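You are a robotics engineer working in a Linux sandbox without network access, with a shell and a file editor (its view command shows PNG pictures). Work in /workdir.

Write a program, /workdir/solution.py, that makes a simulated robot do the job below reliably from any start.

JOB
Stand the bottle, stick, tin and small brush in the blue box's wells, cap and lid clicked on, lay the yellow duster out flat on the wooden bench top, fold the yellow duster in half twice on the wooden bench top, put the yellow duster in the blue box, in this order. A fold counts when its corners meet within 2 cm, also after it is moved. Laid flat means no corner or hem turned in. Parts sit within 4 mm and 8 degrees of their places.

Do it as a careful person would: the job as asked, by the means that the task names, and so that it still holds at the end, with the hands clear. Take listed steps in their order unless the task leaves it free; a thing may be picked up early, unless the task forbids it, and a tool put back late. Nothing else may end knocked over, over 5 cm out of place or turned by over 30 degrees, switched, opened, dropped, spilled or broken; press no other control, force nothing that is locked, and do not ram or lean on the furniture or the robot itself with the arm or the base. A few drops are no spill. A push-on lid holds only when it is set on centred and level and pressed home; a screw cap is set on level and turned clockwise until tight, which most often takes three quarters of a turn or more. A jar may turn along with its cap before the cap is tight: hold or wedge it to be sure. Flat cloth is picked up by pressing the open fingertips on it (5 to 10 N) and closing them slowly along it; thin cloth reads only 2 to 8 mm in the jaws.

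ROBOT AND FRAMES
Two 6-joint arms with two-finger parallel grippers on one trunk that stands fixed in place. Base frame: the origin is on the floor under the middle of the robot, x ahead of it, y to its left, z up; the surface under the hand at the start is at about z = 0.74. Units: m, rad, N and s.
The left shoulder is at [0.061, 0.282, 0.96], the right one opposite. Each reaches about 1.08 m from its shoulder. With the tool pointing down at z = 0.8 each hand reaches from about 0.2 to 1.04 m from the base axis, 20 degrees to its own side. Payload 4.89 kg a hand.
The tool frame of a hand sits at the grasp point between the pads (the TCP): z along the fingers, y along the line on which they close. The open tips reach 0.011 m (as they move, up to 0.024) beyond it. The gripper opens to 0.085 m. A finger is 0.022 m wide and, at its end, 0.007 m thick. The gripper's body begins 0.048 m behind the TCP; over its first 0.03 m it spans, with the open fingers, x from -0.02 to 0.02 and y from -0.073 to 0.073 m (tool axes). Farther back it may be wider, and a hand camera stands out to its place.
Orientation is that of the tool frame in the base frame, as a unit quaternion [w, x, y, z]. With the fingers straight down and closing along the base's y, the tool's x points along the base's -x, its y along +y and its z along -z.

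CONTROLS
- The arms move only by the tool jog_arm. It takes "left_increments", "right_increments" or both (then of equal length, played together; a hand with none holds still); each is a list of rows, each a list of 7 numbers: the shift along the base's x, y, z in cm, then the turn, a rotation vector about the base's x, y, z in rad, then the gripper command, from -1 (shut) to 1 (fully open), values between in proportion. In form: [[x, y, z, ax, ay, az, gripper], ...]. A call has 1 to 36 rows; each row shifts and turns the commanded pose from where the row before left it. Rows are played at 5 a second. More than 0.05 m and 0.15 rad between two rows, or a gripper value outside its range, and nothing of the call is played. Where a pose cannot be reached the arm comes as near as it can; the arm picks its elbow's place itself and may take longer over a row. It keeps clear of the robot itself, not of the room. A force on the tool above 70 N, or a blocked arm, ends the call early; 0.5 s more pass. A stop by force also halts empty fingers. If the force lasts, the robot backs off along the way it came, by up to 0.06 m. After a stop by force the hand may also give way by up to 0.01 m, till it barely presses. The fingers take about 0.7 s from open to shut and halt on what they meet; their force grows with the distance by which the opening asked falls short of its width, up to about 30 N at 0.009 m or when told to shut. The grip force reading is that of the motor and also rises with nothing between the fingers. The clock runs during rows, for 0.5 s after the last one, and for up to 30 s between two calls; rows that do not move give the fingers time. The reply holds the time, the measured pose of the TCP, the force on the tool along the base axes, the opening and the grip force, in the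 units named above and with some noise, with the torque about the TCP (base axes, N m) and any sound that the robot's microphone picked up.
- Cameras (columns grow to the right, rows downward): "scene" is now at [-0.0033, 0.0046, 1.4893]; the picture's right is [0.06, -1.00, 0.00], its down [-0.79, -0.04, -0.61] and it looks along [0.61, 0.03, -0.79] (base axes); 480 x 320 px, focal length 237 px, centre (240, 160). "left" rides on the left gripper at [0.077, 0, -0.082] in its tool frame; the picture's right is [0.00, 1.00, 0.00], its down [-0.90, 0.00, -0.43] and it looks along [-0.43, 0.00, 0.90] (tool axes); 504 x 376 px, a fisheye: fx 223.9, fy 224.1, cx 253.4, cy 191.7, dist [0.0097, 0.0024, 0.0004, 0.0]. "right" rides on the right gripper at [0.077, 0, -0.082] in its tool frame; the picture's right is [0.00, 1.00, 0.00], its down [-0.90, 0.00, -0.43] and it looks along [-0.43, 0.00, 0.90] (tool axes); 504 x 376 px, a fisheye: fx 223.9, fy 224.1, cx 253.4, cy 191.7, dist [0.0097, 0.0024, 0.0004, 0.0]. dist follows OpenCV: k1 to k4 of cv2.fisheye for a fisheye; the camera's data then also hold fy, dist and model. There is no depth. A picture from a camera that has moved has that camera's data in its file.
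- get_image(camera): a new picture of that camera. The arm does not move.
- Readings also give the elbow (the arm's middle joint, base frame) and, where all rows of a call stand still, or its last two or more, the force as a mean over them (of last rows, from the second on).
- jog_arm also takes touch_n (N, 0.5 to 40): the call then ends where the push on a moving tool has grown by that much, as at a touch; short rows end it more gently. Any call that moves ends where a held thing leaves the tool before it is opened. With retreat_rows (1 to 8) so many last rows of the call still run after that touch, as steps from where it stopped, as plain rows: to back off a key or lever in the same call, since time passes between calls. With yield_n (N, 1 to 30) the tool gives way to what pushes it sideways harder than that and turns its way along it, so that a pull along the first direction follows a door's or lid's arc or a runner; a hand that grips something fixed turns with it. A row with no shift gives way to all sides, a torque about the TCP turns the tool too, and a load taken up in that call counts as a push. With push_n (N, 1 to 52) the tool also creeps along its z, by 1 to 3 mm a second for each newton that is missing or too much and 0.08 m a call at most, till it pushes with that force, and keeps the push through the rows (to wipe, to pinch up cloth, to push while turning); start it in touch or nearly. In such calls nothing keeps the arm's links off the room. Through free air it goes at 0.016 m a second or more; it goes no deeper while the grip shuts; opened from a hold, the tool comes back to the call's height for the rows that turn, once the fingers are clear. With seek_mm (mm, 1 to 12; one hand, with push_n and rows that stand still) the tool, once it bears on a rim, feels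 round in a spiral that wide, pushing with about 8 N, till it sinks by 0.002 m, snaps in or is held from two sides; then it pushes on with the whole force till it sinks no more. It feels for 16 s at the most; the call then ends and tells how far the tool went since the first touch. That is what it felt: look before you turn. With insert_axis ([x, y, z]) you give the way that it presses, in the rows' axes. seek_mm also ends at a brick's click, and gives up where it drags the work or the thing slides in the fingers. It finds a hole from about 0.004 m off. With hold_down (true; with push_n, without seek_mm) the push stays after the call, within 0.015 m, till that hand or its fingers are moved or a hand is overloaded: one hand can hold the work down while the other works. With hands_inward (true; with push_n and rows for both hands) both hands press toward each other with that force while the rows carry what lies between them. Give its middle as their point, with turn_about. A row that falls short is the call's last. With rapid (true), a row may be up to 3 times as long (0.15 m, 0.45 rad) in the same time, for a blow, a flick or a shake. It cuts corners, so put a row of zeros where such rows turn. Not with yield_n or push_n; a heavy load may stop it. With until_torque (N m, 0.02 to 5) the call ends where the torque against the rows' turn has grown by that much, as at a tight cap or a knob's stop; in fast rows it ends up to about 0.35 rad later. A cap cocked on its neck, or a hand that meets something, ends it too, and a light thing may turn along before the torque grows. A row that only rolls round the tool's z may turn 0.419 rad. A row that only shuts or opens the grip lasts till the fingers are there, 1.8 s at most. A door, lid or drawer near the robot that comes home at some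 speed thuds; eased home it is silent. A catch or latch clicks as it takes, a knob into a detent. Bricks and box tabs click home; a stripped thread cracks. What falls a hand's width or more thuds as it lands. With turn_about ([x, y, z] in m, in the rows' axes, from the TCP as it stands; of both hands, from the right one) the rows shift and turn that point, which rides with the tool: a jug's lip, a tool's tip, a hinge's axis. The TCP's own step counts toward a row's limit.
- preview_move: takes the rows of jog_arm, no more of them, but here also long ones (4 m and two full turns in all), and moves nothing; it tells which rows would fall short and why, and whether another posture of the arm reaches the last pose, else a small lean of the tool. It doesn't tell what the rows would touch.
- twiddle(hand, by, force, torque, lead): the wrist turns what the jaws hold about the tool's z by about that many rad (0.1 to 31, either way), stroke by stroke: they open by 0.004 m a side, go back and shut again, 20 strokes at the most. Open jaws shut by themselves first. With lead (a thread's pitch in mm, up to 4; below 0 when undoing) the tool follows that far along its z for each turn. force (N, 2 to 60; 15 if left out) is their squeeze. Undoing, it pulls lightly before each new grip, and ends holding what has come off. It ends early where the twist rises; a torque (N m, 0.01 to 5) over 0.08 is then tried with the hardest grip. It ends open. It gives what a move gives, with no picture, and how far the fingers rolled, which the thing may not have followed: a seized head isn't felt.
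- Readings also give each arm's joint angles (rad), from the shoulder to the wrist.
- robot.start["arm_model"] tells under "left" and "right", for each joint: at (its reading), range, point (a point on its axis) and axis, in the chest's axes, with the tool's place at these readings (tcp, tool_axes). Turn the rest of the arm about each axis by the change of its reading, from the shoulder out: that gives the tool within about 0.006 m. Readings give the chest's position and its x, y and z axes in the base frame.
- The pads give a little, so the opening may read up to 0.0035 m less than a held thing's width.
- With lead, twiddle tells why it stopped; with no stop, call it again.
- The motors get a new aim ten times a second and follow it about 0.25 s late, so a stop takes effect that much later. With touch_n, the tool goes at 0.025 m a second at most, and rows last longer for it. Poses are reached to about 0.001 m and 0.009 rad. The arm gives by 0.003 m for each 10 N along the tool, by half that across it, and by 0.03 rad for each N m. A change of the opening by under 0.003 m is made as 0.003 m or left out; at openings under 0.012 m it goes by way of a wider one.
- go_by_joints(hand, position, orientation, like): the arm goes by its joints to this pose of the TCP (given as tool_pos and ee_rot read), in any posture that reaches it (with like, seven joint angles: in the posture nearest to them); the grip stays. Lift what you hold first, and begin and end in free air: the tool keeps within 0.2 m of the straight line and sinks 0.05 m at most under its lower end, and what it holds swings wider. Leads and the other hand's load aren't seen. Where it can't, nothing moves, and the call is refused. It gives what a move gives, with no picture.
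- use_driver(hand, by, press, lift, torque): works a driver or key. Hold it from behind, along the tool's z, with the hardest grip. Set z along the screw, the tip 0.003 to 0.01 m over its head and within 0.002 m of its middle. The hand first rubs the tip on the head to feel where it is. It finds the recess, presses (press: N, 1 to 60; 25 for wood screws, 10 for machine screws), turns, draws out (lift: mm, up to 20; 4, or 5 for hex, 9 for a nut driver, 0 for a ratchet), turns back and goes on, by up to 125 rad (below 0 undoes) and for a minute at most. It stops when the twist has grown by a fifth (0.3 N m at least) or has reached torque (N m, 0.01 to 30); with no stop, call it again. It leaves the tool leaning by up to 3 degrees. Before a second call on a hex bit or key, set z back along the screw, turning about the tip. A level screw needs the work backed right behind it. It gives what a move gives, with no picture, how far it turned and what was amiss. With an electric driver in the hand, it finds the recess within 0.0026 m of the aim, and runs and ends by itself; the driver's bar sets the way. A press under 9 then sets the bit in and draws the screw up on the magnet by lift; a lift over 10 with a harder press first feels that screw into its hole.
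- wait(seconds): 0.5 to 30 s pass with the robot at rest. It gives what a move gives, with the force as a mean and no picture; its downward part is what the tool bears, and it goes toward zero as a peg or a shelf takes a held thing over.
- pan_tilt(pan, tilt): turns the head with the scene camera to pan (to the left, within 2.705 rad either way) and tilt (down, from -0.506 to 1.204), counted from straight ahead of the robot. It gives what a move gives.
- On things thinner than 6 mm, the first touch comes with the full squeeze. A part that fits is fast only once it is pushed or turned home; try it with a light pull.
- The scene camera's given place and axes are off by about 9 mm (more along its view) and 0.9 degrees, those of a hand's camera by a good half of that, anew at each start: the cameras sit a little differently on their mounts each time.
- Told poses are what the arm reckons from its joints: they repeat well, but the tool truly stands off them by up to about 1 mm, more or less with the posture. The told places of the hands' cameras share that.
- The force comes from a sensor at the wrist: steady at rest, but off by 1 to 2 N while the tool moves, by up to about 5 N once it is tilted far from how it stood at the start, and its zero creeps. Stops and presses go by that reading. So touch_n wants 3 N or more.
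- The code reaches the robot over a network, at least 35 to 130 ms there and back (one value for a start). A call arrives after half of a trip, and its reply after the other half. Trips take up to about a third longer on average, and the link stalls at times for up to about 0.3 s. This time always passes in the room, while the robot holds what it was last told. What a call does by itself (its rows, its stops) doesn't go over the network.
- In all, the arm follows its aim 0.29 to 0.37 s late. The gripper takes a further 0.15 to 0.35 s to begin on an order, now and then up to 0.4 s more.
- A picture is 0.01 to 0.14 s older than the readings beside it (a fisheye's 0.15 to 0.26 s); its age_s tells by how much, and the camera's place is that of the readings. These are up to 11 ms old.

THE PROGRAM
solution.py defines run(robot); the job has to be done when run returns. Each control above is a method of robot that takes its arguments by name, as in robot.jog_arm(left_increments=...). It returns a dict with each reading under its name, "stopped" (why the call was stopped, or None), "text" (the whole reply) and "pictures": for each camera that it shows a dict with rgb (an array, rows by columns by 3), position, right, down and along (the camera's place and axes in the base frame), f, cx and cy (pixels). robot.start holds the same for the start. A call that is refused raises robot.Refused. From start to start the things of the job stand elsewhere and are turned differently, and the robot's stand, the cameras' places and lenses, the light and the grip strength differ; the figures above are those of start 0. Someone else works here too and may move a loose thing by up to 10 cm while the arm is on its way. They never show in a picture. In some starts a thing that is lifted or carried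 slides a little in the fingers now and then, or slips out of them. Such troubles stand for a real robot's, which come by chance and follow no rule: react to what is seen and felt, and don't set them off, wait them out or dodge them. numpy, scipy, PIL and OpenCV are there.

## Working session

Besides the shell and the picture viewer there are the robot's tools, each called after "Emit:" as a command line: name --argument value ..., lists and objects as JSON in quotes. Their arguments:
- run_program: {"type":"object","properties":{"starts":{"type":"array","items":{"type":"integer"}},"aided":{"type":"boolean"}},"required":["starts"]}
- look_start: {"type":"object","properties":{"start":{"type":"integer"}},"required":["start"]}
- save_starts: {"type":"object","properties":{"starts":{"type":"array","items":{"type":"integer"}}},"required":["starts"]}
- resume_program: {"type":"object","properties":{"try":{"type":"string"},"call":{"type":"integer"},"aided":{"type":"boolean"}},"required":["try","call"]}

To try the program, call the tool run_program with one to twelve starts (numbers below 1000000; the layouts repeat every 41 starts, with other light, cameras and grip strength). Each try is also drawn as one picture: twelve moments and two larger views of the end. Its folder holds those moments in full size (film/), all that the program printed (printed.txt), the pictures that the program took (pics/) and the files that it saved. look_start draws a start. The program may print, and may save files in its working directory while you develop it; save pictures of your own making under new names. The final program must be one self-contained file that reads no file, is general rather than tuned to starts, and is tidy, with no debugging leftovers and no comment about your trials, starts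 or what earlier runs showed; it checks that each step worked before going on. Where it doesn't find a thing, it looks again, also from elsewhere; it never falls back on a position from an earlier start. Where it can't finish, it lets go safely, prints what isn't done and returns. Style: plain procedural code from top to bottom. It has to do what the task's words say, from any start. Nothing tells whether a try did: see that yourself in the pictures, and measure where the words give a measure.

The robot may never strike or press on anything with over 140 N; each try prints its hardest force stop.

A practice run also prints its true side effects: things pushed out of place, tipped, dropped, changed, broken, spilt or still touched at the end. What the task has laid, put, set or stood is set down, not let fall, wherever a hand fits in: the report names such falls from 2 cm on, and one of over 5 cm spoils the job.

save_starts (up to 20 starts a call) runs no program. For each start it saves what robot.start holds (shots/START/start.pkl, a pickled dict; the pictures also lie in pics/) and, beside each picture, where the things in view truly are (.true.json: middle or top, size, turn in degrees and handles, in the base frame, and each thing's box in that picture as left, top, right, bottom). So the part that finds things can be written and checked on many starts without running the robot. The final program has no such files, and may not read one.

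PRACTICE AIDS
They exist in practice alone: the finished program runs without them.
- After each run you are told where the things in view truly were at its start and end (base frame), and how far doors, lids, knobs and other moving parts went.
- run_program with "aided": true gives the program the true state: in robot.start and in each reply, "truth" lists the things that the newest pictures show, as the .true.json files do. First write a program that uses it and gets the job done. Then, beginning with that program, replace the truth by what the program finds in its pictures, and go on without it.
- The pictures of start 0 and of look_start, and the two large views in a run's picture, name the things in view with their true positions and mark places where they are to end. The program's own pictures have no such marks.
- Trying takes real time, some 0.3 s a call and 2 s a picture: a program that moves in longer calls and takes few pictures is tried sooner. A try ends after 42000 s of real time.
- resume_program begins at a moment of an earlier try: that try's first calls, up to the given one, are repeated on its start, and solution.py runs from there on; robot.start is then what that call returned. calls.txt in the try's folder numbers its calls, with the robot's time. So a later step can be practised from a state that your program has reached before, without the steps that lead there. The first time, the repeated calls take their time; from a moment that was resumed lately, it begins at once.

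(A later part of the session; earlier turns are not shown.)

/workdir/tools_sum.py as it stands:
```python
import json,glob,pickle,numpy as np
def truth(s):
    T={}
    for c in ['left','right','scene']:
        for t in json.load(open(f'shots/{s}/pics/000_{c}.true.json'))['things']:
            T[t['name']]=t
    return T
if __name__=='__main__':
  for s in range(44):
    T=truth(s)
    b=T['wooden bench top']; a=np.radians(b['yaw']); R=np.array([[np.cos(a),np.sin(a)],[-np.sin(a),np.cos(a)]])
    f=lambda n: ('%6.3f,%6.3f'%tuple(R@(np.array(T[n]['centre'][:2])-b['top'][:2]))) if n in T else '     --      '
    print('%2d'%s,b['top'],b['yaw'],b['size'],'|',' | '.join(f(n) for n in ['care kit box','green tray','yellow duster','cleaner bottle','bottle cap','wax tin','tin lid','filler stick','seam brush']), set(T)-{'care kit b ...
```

View /tmp/m_scene.png

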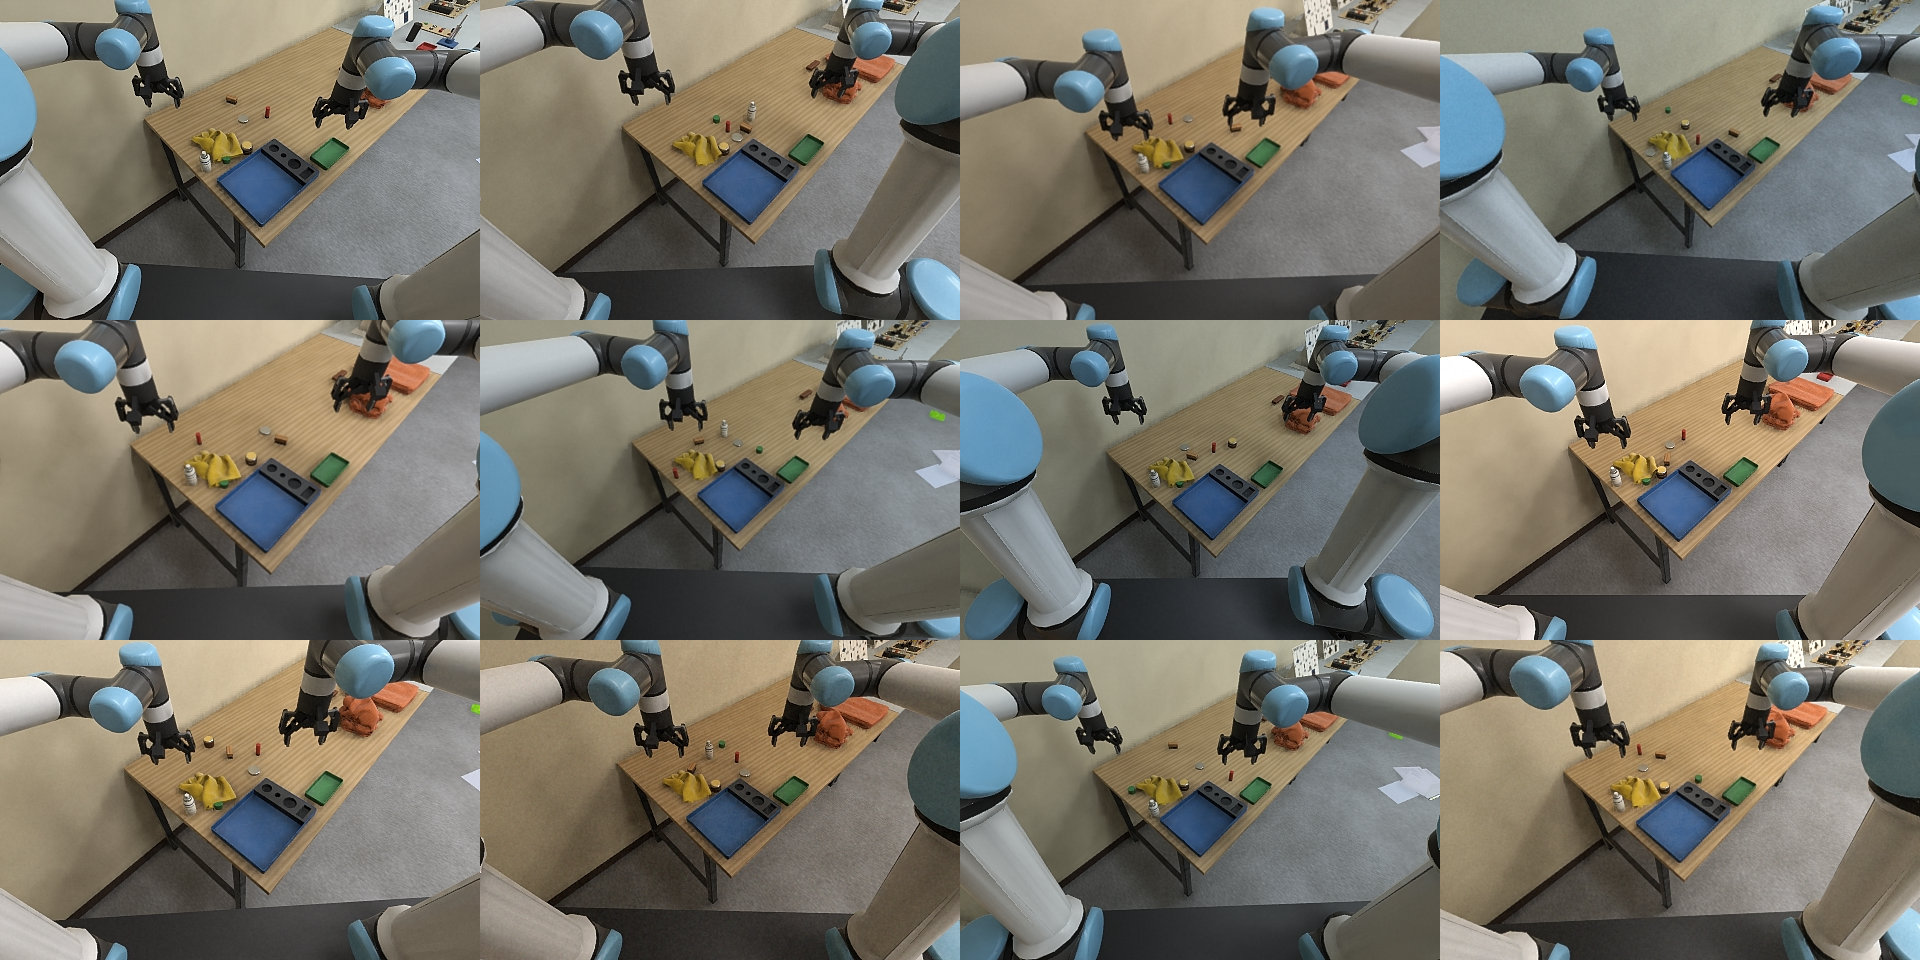

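View /tmp/m_left.png

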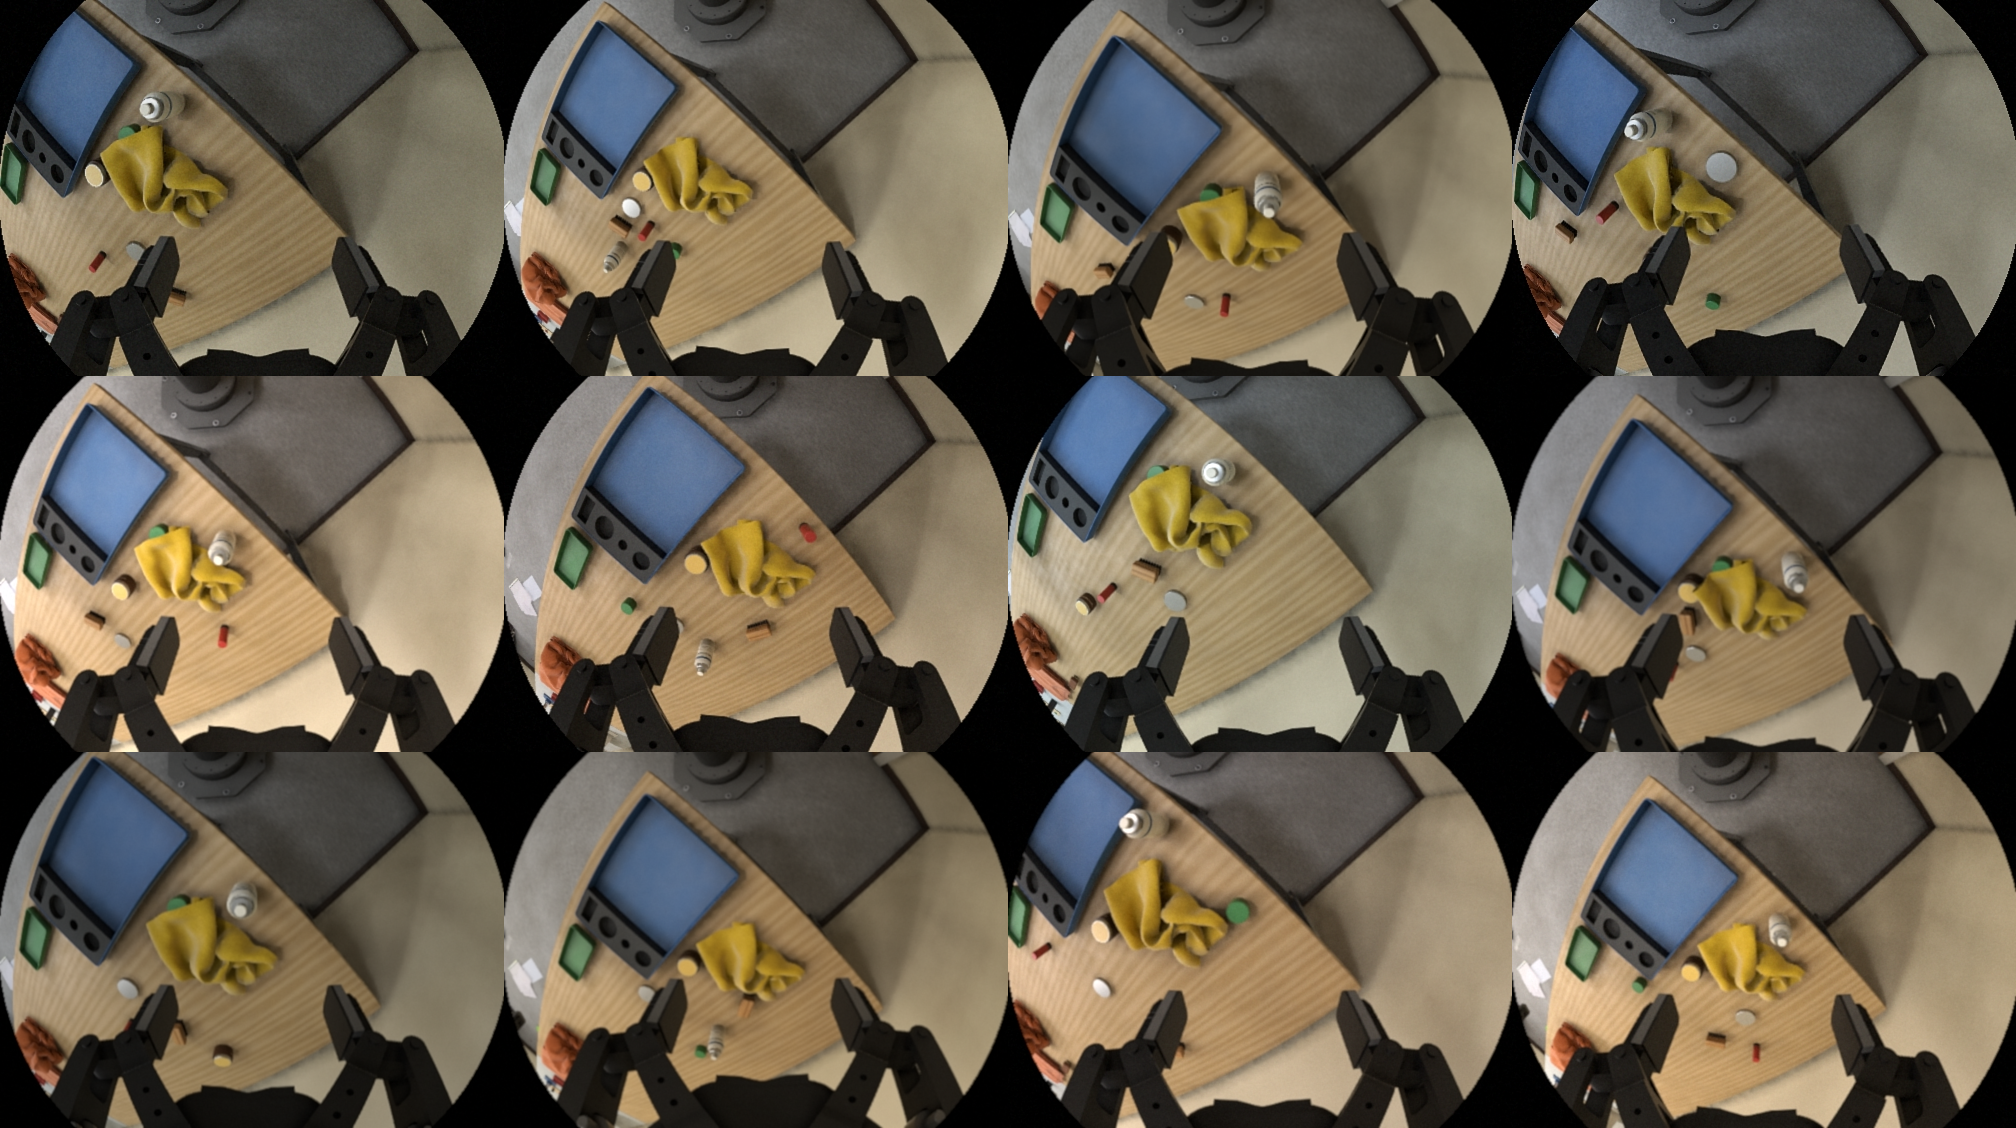

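```bash
cd /workdir; python3 - <<'E'
from tools_sum import *
for s in range(0,41):
    T=truth(s)
    b=T['wooden bench top']; a=np.radians(b['yaw']); R=np.array([[np.cos(a),np.sin(a)],[-np.sin(a),np.cos(a)]])
    d=T['yellow duster']
    print(s,' | '.join('%6.3f %6.3f %5.3f'%(*(R@(np.array(c[:2])-b['top'][:2])),c[2]) for c in d['own_corners']))
from PIL import Image
M=Image.new('RGB',(1490,376))
for i,cam in enumerate(['scene','left','right']):
    M.paste(Image.open(f'/workdir/shots/25/pics/000_{cam}.png'),(i*490,0))
M.save('/tmp/a.png')
E
ls -R runs
```

```text
0 -0.622  0.091 0.750 | -0.559  0.132 0.745 | -0.606 -0.057 0.741 | -0.668 -0.031 0.741
1 -0.621  0.091 0.750 | -0.559  0.132 0.744 | -0.605 -0.059 0.741 | -0.667 -0.032 0.741
2 -0.622  0.090 0.750 | -0.560  0.132 0.745 | -0.605 -0.059 0.741 | -0.667 -0.032 0.741
3 -0.622  0.090 0.750 | -0.560  0.132 0.744 | -0.607 -0.059 0.741 | -0.668 -0.032 0.741
4 -0.621  0.091 0.750 | -0.560  0.132 0.744 | -0.605 -0.058 0.744 | -0.668 -0.031 0.741
5 -0.621  0.091 0.750 | -0.559  0.132 0.744 | -0.607 -0.058 0.741 | -0.668 -0.033 0.741
6 -0.622  0.091 0.750 | -0.559  0.132 0.745 | -0.605 -0.059 0.741 | -0.668 -0.031 0.741
7 -0.622  0.090 0.750 | -0.560  0.132 0.745 | -0.608 -0.051 0.750 | -0.667 -0.032 0.741
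8 -0.621  0.091 0.750 | -0.560  0.132 0.745 | -0.605 -0.059 0.741 | -0.667 -0.032 0.741
9 -0.622  0.090 0.750 | -0.560  0.132 0.744 | -0.607 -0.059 0.741 | -0.668 -0.032 0.741
10 -0.622  0.090 0.750 | -0.560  0.132 0.744 | -0.607 -0.059 0.741 | -0.668 -0.032 0.741
11 -0.622  0.090 0.750 | -0.560  0.132 0.744 | -0.607 -0.059 0.741 | -0.668 -0.032 0.741
12 -0.621  0.091 0.750 | -0.560  0.132 0.745 | -0.605 -0.059 0.741 | -0.668 -0.031 0.741
13 -0.621  0.091 0.750 | -0.560  0.132 0.744 | -0.607 -0.058 0.741 | -0.668 -0.032 0.741
14 -0.621  0.091 0.750 | -0.560  0.132 0.744 | -0.607 -0.058 0.741 | -0.668 -0.032 0.741
15 -0.622  0.090 0.750 | -0.560  0.132 0.744 | -0.607 -0.059 0.741 | -0.669 -0.033 0.741
16 -0.622  0.090 0.750 | -0.560  0.132 0.744 | -0.607 -0.059 0.741 | -0.668 -0.032 0.741
17 -0.622  0.090 0.750 | -0.560  0.132 0.744 | -0.609 -0.059 0.741 | -0.668 -0.033 0.741
18 -0.621  0.091 0.750 | -0.560  0.132 0.745 | -0.604 -0.059 0.741 | -0.667 -0.032 0.741
19 -0.622  0.091 0.750 | -0.559  0.132 0.744 | -0.607 -0.057 0.741 | -0.668 -0.032 0.741
20 -0.622  0.090 0.750 | -0.560  0.132 0.744 | -0.609 -0.059 0.741 | -0.668 -0.032 0.741
21 -0.622  0.090 0.750 | -0.560  0.132 0.744 | -0.610 -0.059 0.741 | -0.668 -0.033 0.741
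22 -0.621  0.091 0.750 | -0.560  0.132 0.744 | -0.610 -0.059 0.741 | -0.668 -0.033 0.741
23 -0.622  0.090 0.750 | -0.560  0.132 0.744 | -0.607 -0.059 0.741 | -0.668 -0.032 0.741
24 -0.621  0.091 0.750 | -0.560  0.132 0.744 | -0.605 -0.058 0.741 | -0.668 -0.033 0.741
25 -0.621  0.090 0.750 | -0.560  0.132 0.744 | -0.607 -0.058 0.741 | -0.668 -0.032 0.741
26 -0.621  0.091 0.750 | -0.560  0.132 0.744 | -0.607 -0.058 0.741 | -0.668 -0.032 0.741
27 -0.622  0.090 0.750 | -0.560  0.132 0.744 | -0.607 -0.059 0.741 | -0.668 -0.032 0.741
28 -0.622  0.090 0.750 | -0.560  0.132 0.744 | -0.607 -0.059 0.741 | -0.668 -0.032 0.741
29 -0.621  0.091 0.750 | -0.559  0.132 0.744 | -0.607 -0.059 0.741 | -0.668 -0.033 0.741
30 -0.621  0.091 0.750 | -0.560  0.132 0.744 | -0.607 -0.058 0.741 | -0.668 -0.032 0.741
31 -0.621  0.091 0.750 | -0.560  0.132 0.744 | -0.607 -0.058 0.741 | -0.668 -0.032 0.741
32 -0.621  0.091 0.750 | -0.559  0.132 0.744 | -0.607 -0.057 0.741 | -0.668 -0.033 0.741
33 -0.622  0.090 0.750 | -0.560  0.132 0.744 | -0.607 -0.057 0.741 | -0.668 -0.033 0.741
34 -0.622  0.090 0.750 | -0.560  0.132 0.744 | -0.607 -0.059 0.741 | -0.668 -0.032 0.741
35 -0.622  0.090 0.750 | -0.560  0.132 0.744 | -0.607 -0.059 0.741 | -0.668 -0.032 0.741
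36 -0.621  0.091 0.750 | -0.560  0.132 0.745 | -0.605 -0.059 0.741 | -0.667 -0.032 0.741
37 -0.622  0.090 0.750 | -0.560  0.132 0.744 | -0.607 -0.059 0.741 | -0.668 -0.032 0.741
38 -0.621  0.091 0.750 | -0.560  0.132 0.745 | -0.605 -0.059 0.741 | -0.668 -0.031 0.741
39 -0.621  0.091 0.750 | -0.560  0.132 0.744 | -0.607 -0.058 0.741 | -0.668 -0.032 0.741
40 -0.622  0.090 0.750 | -0.560  0.132 0.744 | -0.607 -0.059 0.741 | -0.668 -0.032 0.741
runs:
002_start1

runs/002_start1:
pics

runs/002_start1/pics:
000_left.json
000_left.png
000_right.json
000_right.png
000_scene.json
000_scene.png
```

View /tmp/a.png

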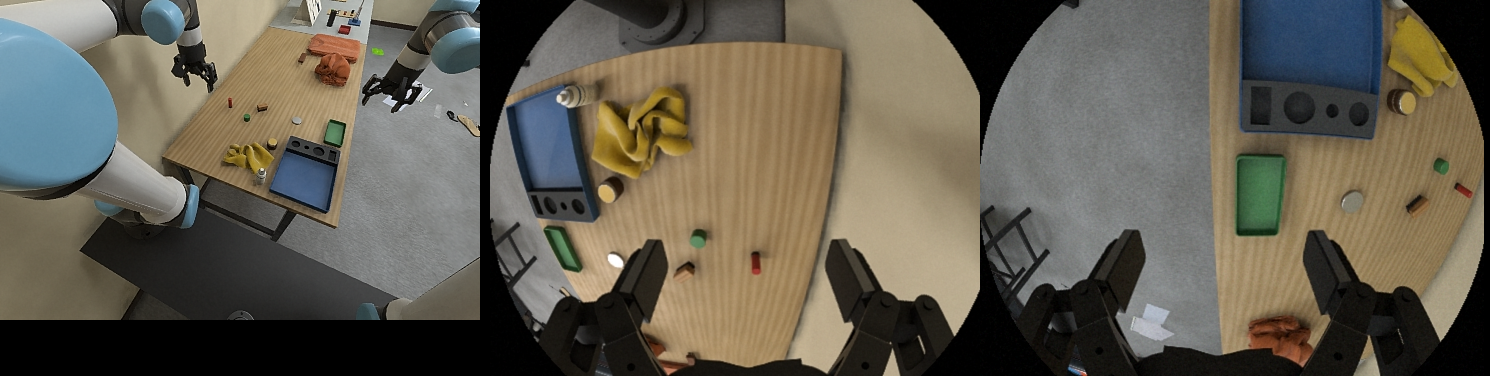

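```bash
mkdir -p /workdir/dev; cd /workdir/dev; cat > base.py <<'E'
import math, time, pickle
import numpy as np, cv2
from scipy.spatial.transform import Rotation as Rot

class S: pass
def init(robot):
    S.robot=robot; S.last=robot.start; S.grip={h:(1.0 if robot.start[h+'_opening']>0.08 else -1.0) for h in ('left','right')}
    S.truth={}; note(robot.start); S.n=0; S.log=[]
def note(r):
    S.last=r
    t=r.get('truth')
    if t:
        if isinstance(t,dict): t=t.get('things',t)
        for x in t: S.truth[x['name']]=x
    return r
def pos(h): return np.array(S.last[h+'_tool_pos'])
def rot(h):
    w,x,y,z=S.last[h+'_ee_rot']; return Rot.from_quat([x,y,z,w])
def down(yaw,pitch=0.0,roll=0.0):
    return Rot.from_euler('z',yaw)*Rot.from_euler('y',math.pi+pitch)*Rot.from_euler('x',roll)
def gcmd(w): return float(np.clip(2*w/0.085-1,-1,1))
def rows_to(p0,r0,p1,r1,g0,g1,step,n=None):
    d=np.asarray(p1)-p0; a=(r1*r0.inv()).as_rotvec()
    if n is None: n=max(1,math.ceil(np.linalg.norm(d)/step),math.ceil(np.linalg.norm(a)/0.14))
    return [[*(100*d/n),*(a/n),g0+(g1-g0)*(i+1)/n] for i in range(n)]
def jog(rows,**kw):
    n=max(len(v) for v in rows.values())
    for h in rows:
        rows[h]=[[float(x) for x in r] for r in rows[h]]
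        while len(rows[h])<n: rows[h].append([0,0,0,0,0,0,rows[h][-1][6]])
    for i in range(0,n,36):
        r=note(S.robot.jog_arm(**{h+'_increments':v[i:i+36] for h,v in rows.items()},**kw))
        for h in rows: S.grip[h]=rows[h][min(n,i+36)-1][6]
        if r['stopped']: print('STOP',r['stopped']); break
    return r
def move(h,p=None,r=None,g=None,step=0.04,hold=0,**kw):
    p=pos(h) if p is None else p; r=rot(h) if r is None else r
    g=S.grip[h] if g is None else g
    rows=rows_to(pos(h),rot(h),p,r,g,g,step)+[[0,0,0,0,0,0,g]]*hold
    return jog({h:rows},**kw)
def move2(T,step=0.04,hold=0,**kw):
    rs={}
    n=max(len(rows_to(pos(h),rot(h),t[0],t[1] if t[1] is not None else rot(h),0,0,step)) for h,t in T.items())
    for h,t in T.items():
        g=S.grip[h] if len(t)<3 else t[2]
        rs[h]=rows_to(pos(h),rot(h),t[0],t[1] if t[1] is not None else rot(h),g,g,step,n)+[[0,0,0,0,0,0,g]]*hold
    return jog(rs,**kw)
def pic(c):
    r=note(S.robot.get_image(camera=c)); return r['pictures'][c]
def st(h,tag=''):
    r=S.last
    print(tag,'t=%.1f'%r['time_s'],h,r[h+'_tool_pos'],'F',r[h+'_ft_force'],'M',r[h+'_moment'],'op',r[h+'_opening'],'gf',r[h+'_finger_force'],r['stopped'],{k:r[k] for k in r if 'sound' in k})
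E
cat > e1.py <<'E'
def run(robot):
    init(robot)
    import os
    print(os.getcwd(), os.path.exists('/workdir/dev/base.py'))
    print(robot.start['truth'] if 'truth' in robot.start else None)
    T=S.truth
    box=np.array(T['care kit box']['centre']); a=math.radians(T['care kit box']['yaw'])
    u=np.array([math.cos(a),math.sin(a),0]); v=np.array([-math.sin(a),math.cos(a),0])
    t0=time.time()
    wells=box+0.112*u
    r=move('right',np.r_[(wells+0.03*u)[:2],0.87],down(a),hold=1); print(r['text']); print(r.keys(), r['pictures'].keys(), time.time()-t0)
    t0=time.time(); pic('right'); print(time.time()-t0, S.last['text'])
    move('right',np.r_[(wells+0.07*u)[:2],0.82],down(a),hold=1); pic('right')
    move('right',np.array([0.5,-0.4,1.0]),down(0))
    for n in ['cleaner bottle','bottle cap','wax tin','tin lid','filler stick','seam brush']:
        c=np.array(T[n]['centre']); top=T[n]['foot_top_z'][1]
        t0=time.time()
        move('left',np.r_[pos('left')[:2],0.9],down(0))
        move('left',np.r_[c[:2],0.9],down(0))
        move('left',np.r_[c[:2],max(top+0.02,0.80)],down(0),hold=1); st('left',n); pic('left'); print(time.time()-t0)
    move('left',np.r_[pos('left')[:2],0.95],down(0))
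    move('left',np.r_[T['yellow duster']['centre'][:2],0.92],down(0),hold=1); pic('left')
    r=robot.pan_tilt(pan=0.1,tilt=0.85); print(r['text'], r['pictures'].keys()); pic('scene')
E
cat base.py e1.py > ../solution.py
```

```text
(no output)
```

Emit:
run_program --starts '[1]' --aided true

```text
start 1: the program crashed; ended at 2 s after 2 calls; force stops 0; side effects: none; picture: runs/005_start1/film.png
truly, at the start (base frame, m): cleaner bottle middle [0.847, -0.181, 0.79], turned -179.0 degrees; filler stick middle [0.767, -0.067, 0.769], turned 86.0 degrees; wax tin middle [0.643, -0.044, 0.759], turned -47.0 degrees; seam brush middle [0.768, -0.149, 0.757], turned 54.0 degrees; bottle cap middle [0.836, -0.016, 0.753], turned -96.0 degrees; tin lid middle [0.72, -0.106, 0.745], turned -52.0 degrees; yellow duster middle [0.666, 0.069, 0.758], its own corners [[0.689, 0.125, 0.75], [0.762, 0.111, 0.744], [0.594, 0.008, 0.741], [0.57, 0.071, 0.741]], 25% lying open; wooden bench top top [1.064, -0.378, 0.74], turned -45.0 degrees; blue box top [0.471, -0.118, 0.744], turned -45.0 degrees; green tray middle [0.636, -0.396, 0.752], turned -45.0 degrees; care kit box middle [0.499, -0.145, 0.756], turned -45.0 degrees
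truly, at the end (base frame, m): cleaner bottle middle [0.847, -0.181, 0.79], turned -179.0 degrees; filler stick middle [0.767, -0.067, 0.769], turned 86.0 degrees; wax tin middle [0.643, -0.044, 0.759], turned -47.0 degrees; seam brush middle [0.768, -0.149, 0.757], turned 54.0 degrees; bottle cap middle [0.836, -0.016, 0.753], turned -96.0 degrees; tin lid middle [0.72, -0.106, 0.745], turned -52.0 degrees; yellow duster middle [0.666, 0.069, 0.758], its own corners [[0.689, 0.125, 0.75], [0.762, 0.111, 0.744], [0.594, 0.008, 0.741], [0.57, 0.071, 0.741]], 25% lying open; wooden bench top top [1.064, -0.378, 0.74], turned -45.0 degrees; blue box top [0.471, -0.118, 0.744], turned -45.0 degrees; care kit box middle [0.499, -0.145, 0.756], turned -45.0 degrees; green tray middle [0.636, -0.396, 0.752], turned -45.0 degrees
bench top', 'top': [1.064, -0.378, 0.74], 'size': [1.48, 0.78], 'yaw': -45.0}, {'name': 'blue box', 'top': [0.471, -0.118, 0.744], 'size': [0.224, 0.226], 'yaw': -45.0}, {'name': 'green tray', 'centre': [0.636, -0.396, 0.752], 'size': [0.16, 0.085, 0.024], 'yaw': -45.0, 'tilt': 0, 'foot_top_z': [0.74, 0.764]}, {'name': 'care kit box', 'centre': [0.499, -0.145, 0.756], 'size': [0.31, 0.235, 0.032], 'yaw': -45.0, 'tilt': 0, 'foot_top_z': [0.74, 0.772]}]
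time_s: 2.1
left_tool_pos: [0.5679, 0.1784, 1.0675]
left_ee_rot: [0.0, 0.0, 1.0, 0.0]
left_ft_force: [0.1, 0.4, -0.1]
left_moment: [-0.05, 0.0, -0.02]
left_opening: 0.0851
left_finger_force: 0.0
left_joint angles: [0.202, 0.143, 0.0, 1.609, 1.752, 1.571, 0.204]
left_elbow: [0.1179, 0.4009, 1.381]
right_tool_pos: [0.5993, -0.2457, 0.8695]
right_ee_rot: [0.0, 0.384, 0.923, 0.002]
right_ft_force: [0.0, -0.5, 0.5]
right_moment: [0.08, 0.01, 0.01]
right_opening: 0.0851
right_finger_force: 0.1
right_joint angles: [0.073, 0.351, 0.0, 1.904, 2.257, 1.567, 0.86]
right_elbow: [0.2051, -0.4019, 1.3589]
right joints allow a turn about the tool's z of: [2.094, -3.84]
chest position: [-0.0, -0.0001, 0.9601]
chest axes: [[1.0, 0.0001, 0.0], [-0.0001, 1.0, 0.0], [0.0, 0.0, 1.0]]
head pan, tilt: [-0.026, 0.902]
dict_keys(['stopped', 'text', 'time_s', 'left_tool_pos', 'left_ee_rot', 'left_ft_force', 'left_moment', 'left_opening', 'left_finger_force', 'left_joint angles', 'left_elbow', 'right_tool_pos', 'right_ee_rot', 'right_ft_force', 'right_moment', 'right_opening', 'right_finger_force', 'right_joint angles', 'right_elbow', "right joints allow a turn about the tool's z of", 'chest position', 'chest axes', 'head pan, tilt', 'truth', 'pictures']) dict_keys([]) 3.8897786140441895
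0.8962860107421875 taken
Traceback (most recent call last):
  File "solution.py", line 65, in run
    move('right',np.r_[(wells+0.07*u)[:2],0.82],down(a),hold=1); pic('right')
    ~~~~^^^^^^^^^^^^^^^^^^^^^^^^^^^^^^^^^^^^^^^^^^^^^^^^^^^^^^^
  File "solution.py", line 39, in move
    rows=rows_to(pos(h),rot(h),p,r,g,g,step)+[[0,0,0,0,0,0,g]]*hold
                 ~~~^^^
  File "solution.py", line 16, in pos
    def pos(h): return np.array(S.last[h+'_tool_pos'])
                                ~~~~~~^^^^^^^^^^^^^^^
KeyError: 'right_tool_pos'
```

```bash
cd /workdir/dev; python3 - <<'E'
s=open('base.py').read()
s=s.replace("    S.last=r\n    t=r","    if 'left_tool_pos' in r: S.last=r\n    t=r")
open('base.py','w').write(s)
E
cat base.py e1.py > ../solution.py; head -c 300 ../runs/005_start1/printed.txt; ls -R ../runs/005_start1
```

```text
/workdir/runs/005_start1 True
[{'name': 'cleaner bottle', 'centre': [0.847, -0.181, 0.79], 'size': [0.038, 0.038, 0.1], 'yaw': -179.0, 'tilt': 0, 'foot_top_z': [0.74, 0.84]}, {'name': 'filler stick', 'centre': [0.767, -0.067, 0.769], 'size': [0.021, 0.021, 0.058], 'yaw': 86.0, 'tilt': 0, 'foot_top_z../runs/005_start1:
calls.txt
film
film.png
pics
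printed.txt
solution.py

../runs/005_start1/film:
00_0s.png
01_0s.png
02_0s.png
03_0s.png
04_0s.png
05_0s.png
06_2s.png
07_2s.png
08_2s.png
09_2s.png
10_2s.png
11_2s.png

../runs/005_start1/pics:
000_left.json
000_left.png
000_right.json
000_right.png
000_scene.json
000_scene.png
002_right.json
002_right.png
```

Emit:
run_program --starts '[1]' --aided true

```text
start 1: the program ran to its end; ended at 37 s after 34 calls; force stops 0; side effects: none; picture: runs/006_start1/film.png
truly, at the start (base frame, m): cleaner bottle middle [0.847, -0.181, 0.79], turned -179.0 degrees; filler stick middle [0.767, -0.067, 0.769], turned 86.0 degrees; wax tin middle [0.643, -0.044, 0.759], turned -47.0 degrees; seam brush middle [0.768, -0.149, 0.757], turned 54.0 degrees; bottle cap middle [0.836, -0.016, 0.753], turned -96.0 degrees; tin lid middle [0.72, -0.106, 0.745], turned -52.0 degrees; yellow duster middle [0.666, 0.069, 0.758], its own corners [[0.689, 0.125, 0.75], [0.762, 0.111, 0.744], [0.594, 0.008, 0.741], [0.57, 0.071, 0.741]], 25% lying open; wooden bench top top [1.064, -0.378, 0.74], turned -45.0 degrees; blue box top [0.471, -0.118, 0.744], turned -45.0 degrees; green tray middle [0.636, -0.396, 0.752], turned -45.0 degrees; care kit box middle [0.499, -0.145, 0.756], turned -45.0 degrees
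truly, at the end (base frame, m): cleaner bottle middle [0.847, -0.181, 0.79], turned -179.0 degrees; filler stick middle [0.767, -0.067, 0.769], turned 86.0 degrees; wax tin middle [0.643, -0.044, 0.759], turned -47.0 degrees; seam brush middle [0.768, -0.149, 0.757], turned 54.0 degrees; bottle cap middle [0.836, -0.016, 0.753], turned -96.0 degrees; tin lid middle [0.72, -0.106, 0.745], turned -52.0 degrees; yellow duster middle [0.666, 0.069, 0.758], its own corners [[0.689, 0.125, 0.75], [0.762, 0.111, 0.744], [0.594, 0.008, 0.741], [0.57, 0.071, 0.741]], 25% lying open; wooden bench top top [1.064, -0.378, 0.74], turned -45.0 degrees; blue box top [0.471, -0.118, 0.744], turned -45.0 degrees; green tray middle [0.636, -0.396, 0.752], turned -45.0 degrees; care kit box middle [0.499, -0.145, 0.756], turned -45.0 degrees
bout the tool's z of", 'chest position', 'chest axes', 'head pan, tilt', 'truth', 'pictures']) dict_keys([]) 2.733146905899048
0.8341410160064697 time_s: 2.1
left_tool_pos: [0.5679, 0.1784, 1.0675]
left_ee_rot: [0.0, 0.0, 1.0, 0.0]
left_ft_force: [0.1, 0.4, -0.1]
left_moment: [-0.05, 0.0, -0.02]
left_opening: 0.0851
left_finger_force: 0.0
left_joint angles: [0.202, 0.143, 0.0, 1.609, 1.752, 1.571, 0.204]
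left_elbow: [0.1179, 0.4009, 1.381]
right_tool_pos: [0.5993, -0.2457, 0.8695]
right_ee_rot: [0.0, 0.384, 0.923, 0.002]
right_ft_force: [0.0, -0.5, 0.5]
right_moment: [0.08, 0.01, 0.01]
right_opening: 0.0851
right_finger_force: 0.1
right_joint angles: [0.073, 0.351, 0.0, 1.904, 2.257, 1.567, 0.86]
right_elbow: [0.2051, -0.4019, 1.3589]
right joints allow a turn about the tool's z of: [2.094, -3.84]
chest position: [-0.0, -0.0001, 0.9601]
chest axes: [[1.0, 0.0001, 0.0], [-0.0001, 1.0, 0.0], [0.0, 0.0, 1.0]]
head pan, tilt: [-0.026, 0.902]
cleaner bottle t=11.0 left [0.7943, -0.1147, 0.8981] F [0.0, 0.3, -0.2] M [-0.02, -0.01, 0.0] op 0.0851 gf 0.0 None {}
7.730159282684326
bottle cap t=14.9 left [0.8359, -0.0154, 0.7994] F [0.3, 0.4, 0.1] M [-0.07, 0.03, 0.0] op 0.0851 gf 0.0 None {}
5.162296295166016
wax tin t=19.4 left [0.6435, -0.044, 0.7999] F [0.1, 0.8, 0.4] M [-0.11, 0.01, -0.01] op 0.0851 gf 0.1 None {}
5.987297296524048
tin lid t=23.7 left [0.7201, -0.106, 0.8006] F [0.3, 0.2, -0.4] M [-0.04, 0.05, 0.0] op 0.0851 gf 0.1 None {}
6.171202659606934
filler stick t=27.6 left [0.7672, -0.0672, 0.8179] F [0.4, 0.5, 0.1] M [-0.06, 0.05, -0.01] op 0.0851 gf 0.0 None {}
5.485162019729614
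seam brush t=31.9 left [0.7683, -0.1492, 0.7999] F [0.3, 0.3, -0.7] M [-0.03, 0.05, 0.01] op 0.0851 gf 0.0 None {}
5.889416694641113
time_s: 36.9
left_tool_pos: [0.6652, 0.0694, 0.9193]
left_ee_rot: [-0.001, 0.0, 1.0, 0.0]
left_ft_force: [0.5, 0.1, -0.1]
left_moment: [-0.01, 0.07, -0.01]
left_opening: 0.0851
left_finger_force: 0.0
left_joint angles: [0.332, 0.565, 0.0, 1.417, 1.981, 1.571, 0.333]
left_elbow: [0.273, 0.3391, 1.319]
right_tool_pos: [0.4998, -0.4003, 1.0005]
right_ee_rot: [-0.002, 0.004, 1.0, 0.001]
right_ft_force: [-0.1, 0.4, 0.6]
right_moment: [-0.05, -0.02, 0.0]
right_opening: 0.0851
right_finger_force: 0.0
right_joint angles: [-0.265, -0.108, 0.0, 2.044, 1.932, 1.569, -0.257]
right_elbow: [0.017, -0.401, 1.382]
chest position: [-0.0, -0.0001, 0.9601]
chest axes: [[1.0, 0.0, 0.0], [0.0, 1.0, 0.0], [0.0, 0.0, 1.0]]
head pan, tilt: [0.101, 0.852] dict_keys([])
```

```bash
cd /workdir; ls runs/006_start1/pics; cat runs/006_start1/calls.txt | head -12; cat > dev/mont.py <<'E'
import sys
from PIL import Image, ImageDraw
def mont(files,out,cols=3,scale=1.0):
    ims=[Image.open(f).convert('RGB') for f in files]
    w=int(max(i.size[0] for i in ims)*scale); h=int(max(i.size[1] for i in ims)*scale)
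    rows=(len(ims)+cols-1)//cols
    M=Image.new('RGB',(w*cols,h*rows))
    for k,(im,f) in enumerate(zip(ims,files)):
        im=im.resize((int(im.size[0]*scale),int(im.size[1]*scale)),Image.LANCZOS)
        ImageDraw.Draw(im).text((3,3),'/'.join(f.split('/')[-3:]).replace('pics/','').replace('runs/',''),fill=(255,0,255))
        M.paste(im,(k%cols*w,k//cols*h))
    M.save(out)
if __name__=='__main__':
    mont(sys.argv[4:],sys.argv[1],int(sys.argv[2]),float(sys.argv[3]))
E
python3 dev/mont.py /tmp/a.png 3 1.3 $(ls runs/006_start1/pics/*.png | tail -n +4 | head -9)
```

```text
000_left.json
000_left.png
000_right.json
000_right.png
000_scene.json
000_scene.png
002_right.json
002_right.png
004_right.json
004_right.png
011_left.json
011_left.png
015_left.json
015_left.png
020_left.json
020_left.png
025_left.json
025_left.png
030_left.json
030_left.png
034_left.json
034_left.png
038_left.json
038_left.png
040_scene.json
040_scene.png
1 2.1 s jog_arm
2 2.1 s get_image
3 3.4 s jog_arm
4 3.5 s get_image
5 5.6 s jog_arm
6 7.3 s jog_arm
7 10.1 s jog_arm
8 11.0 s jog_arm
9 11.1 s get_image
10 12.1 s jog_arm
11 13.4 s jog_arm
12 14.9 s jog_arm
```

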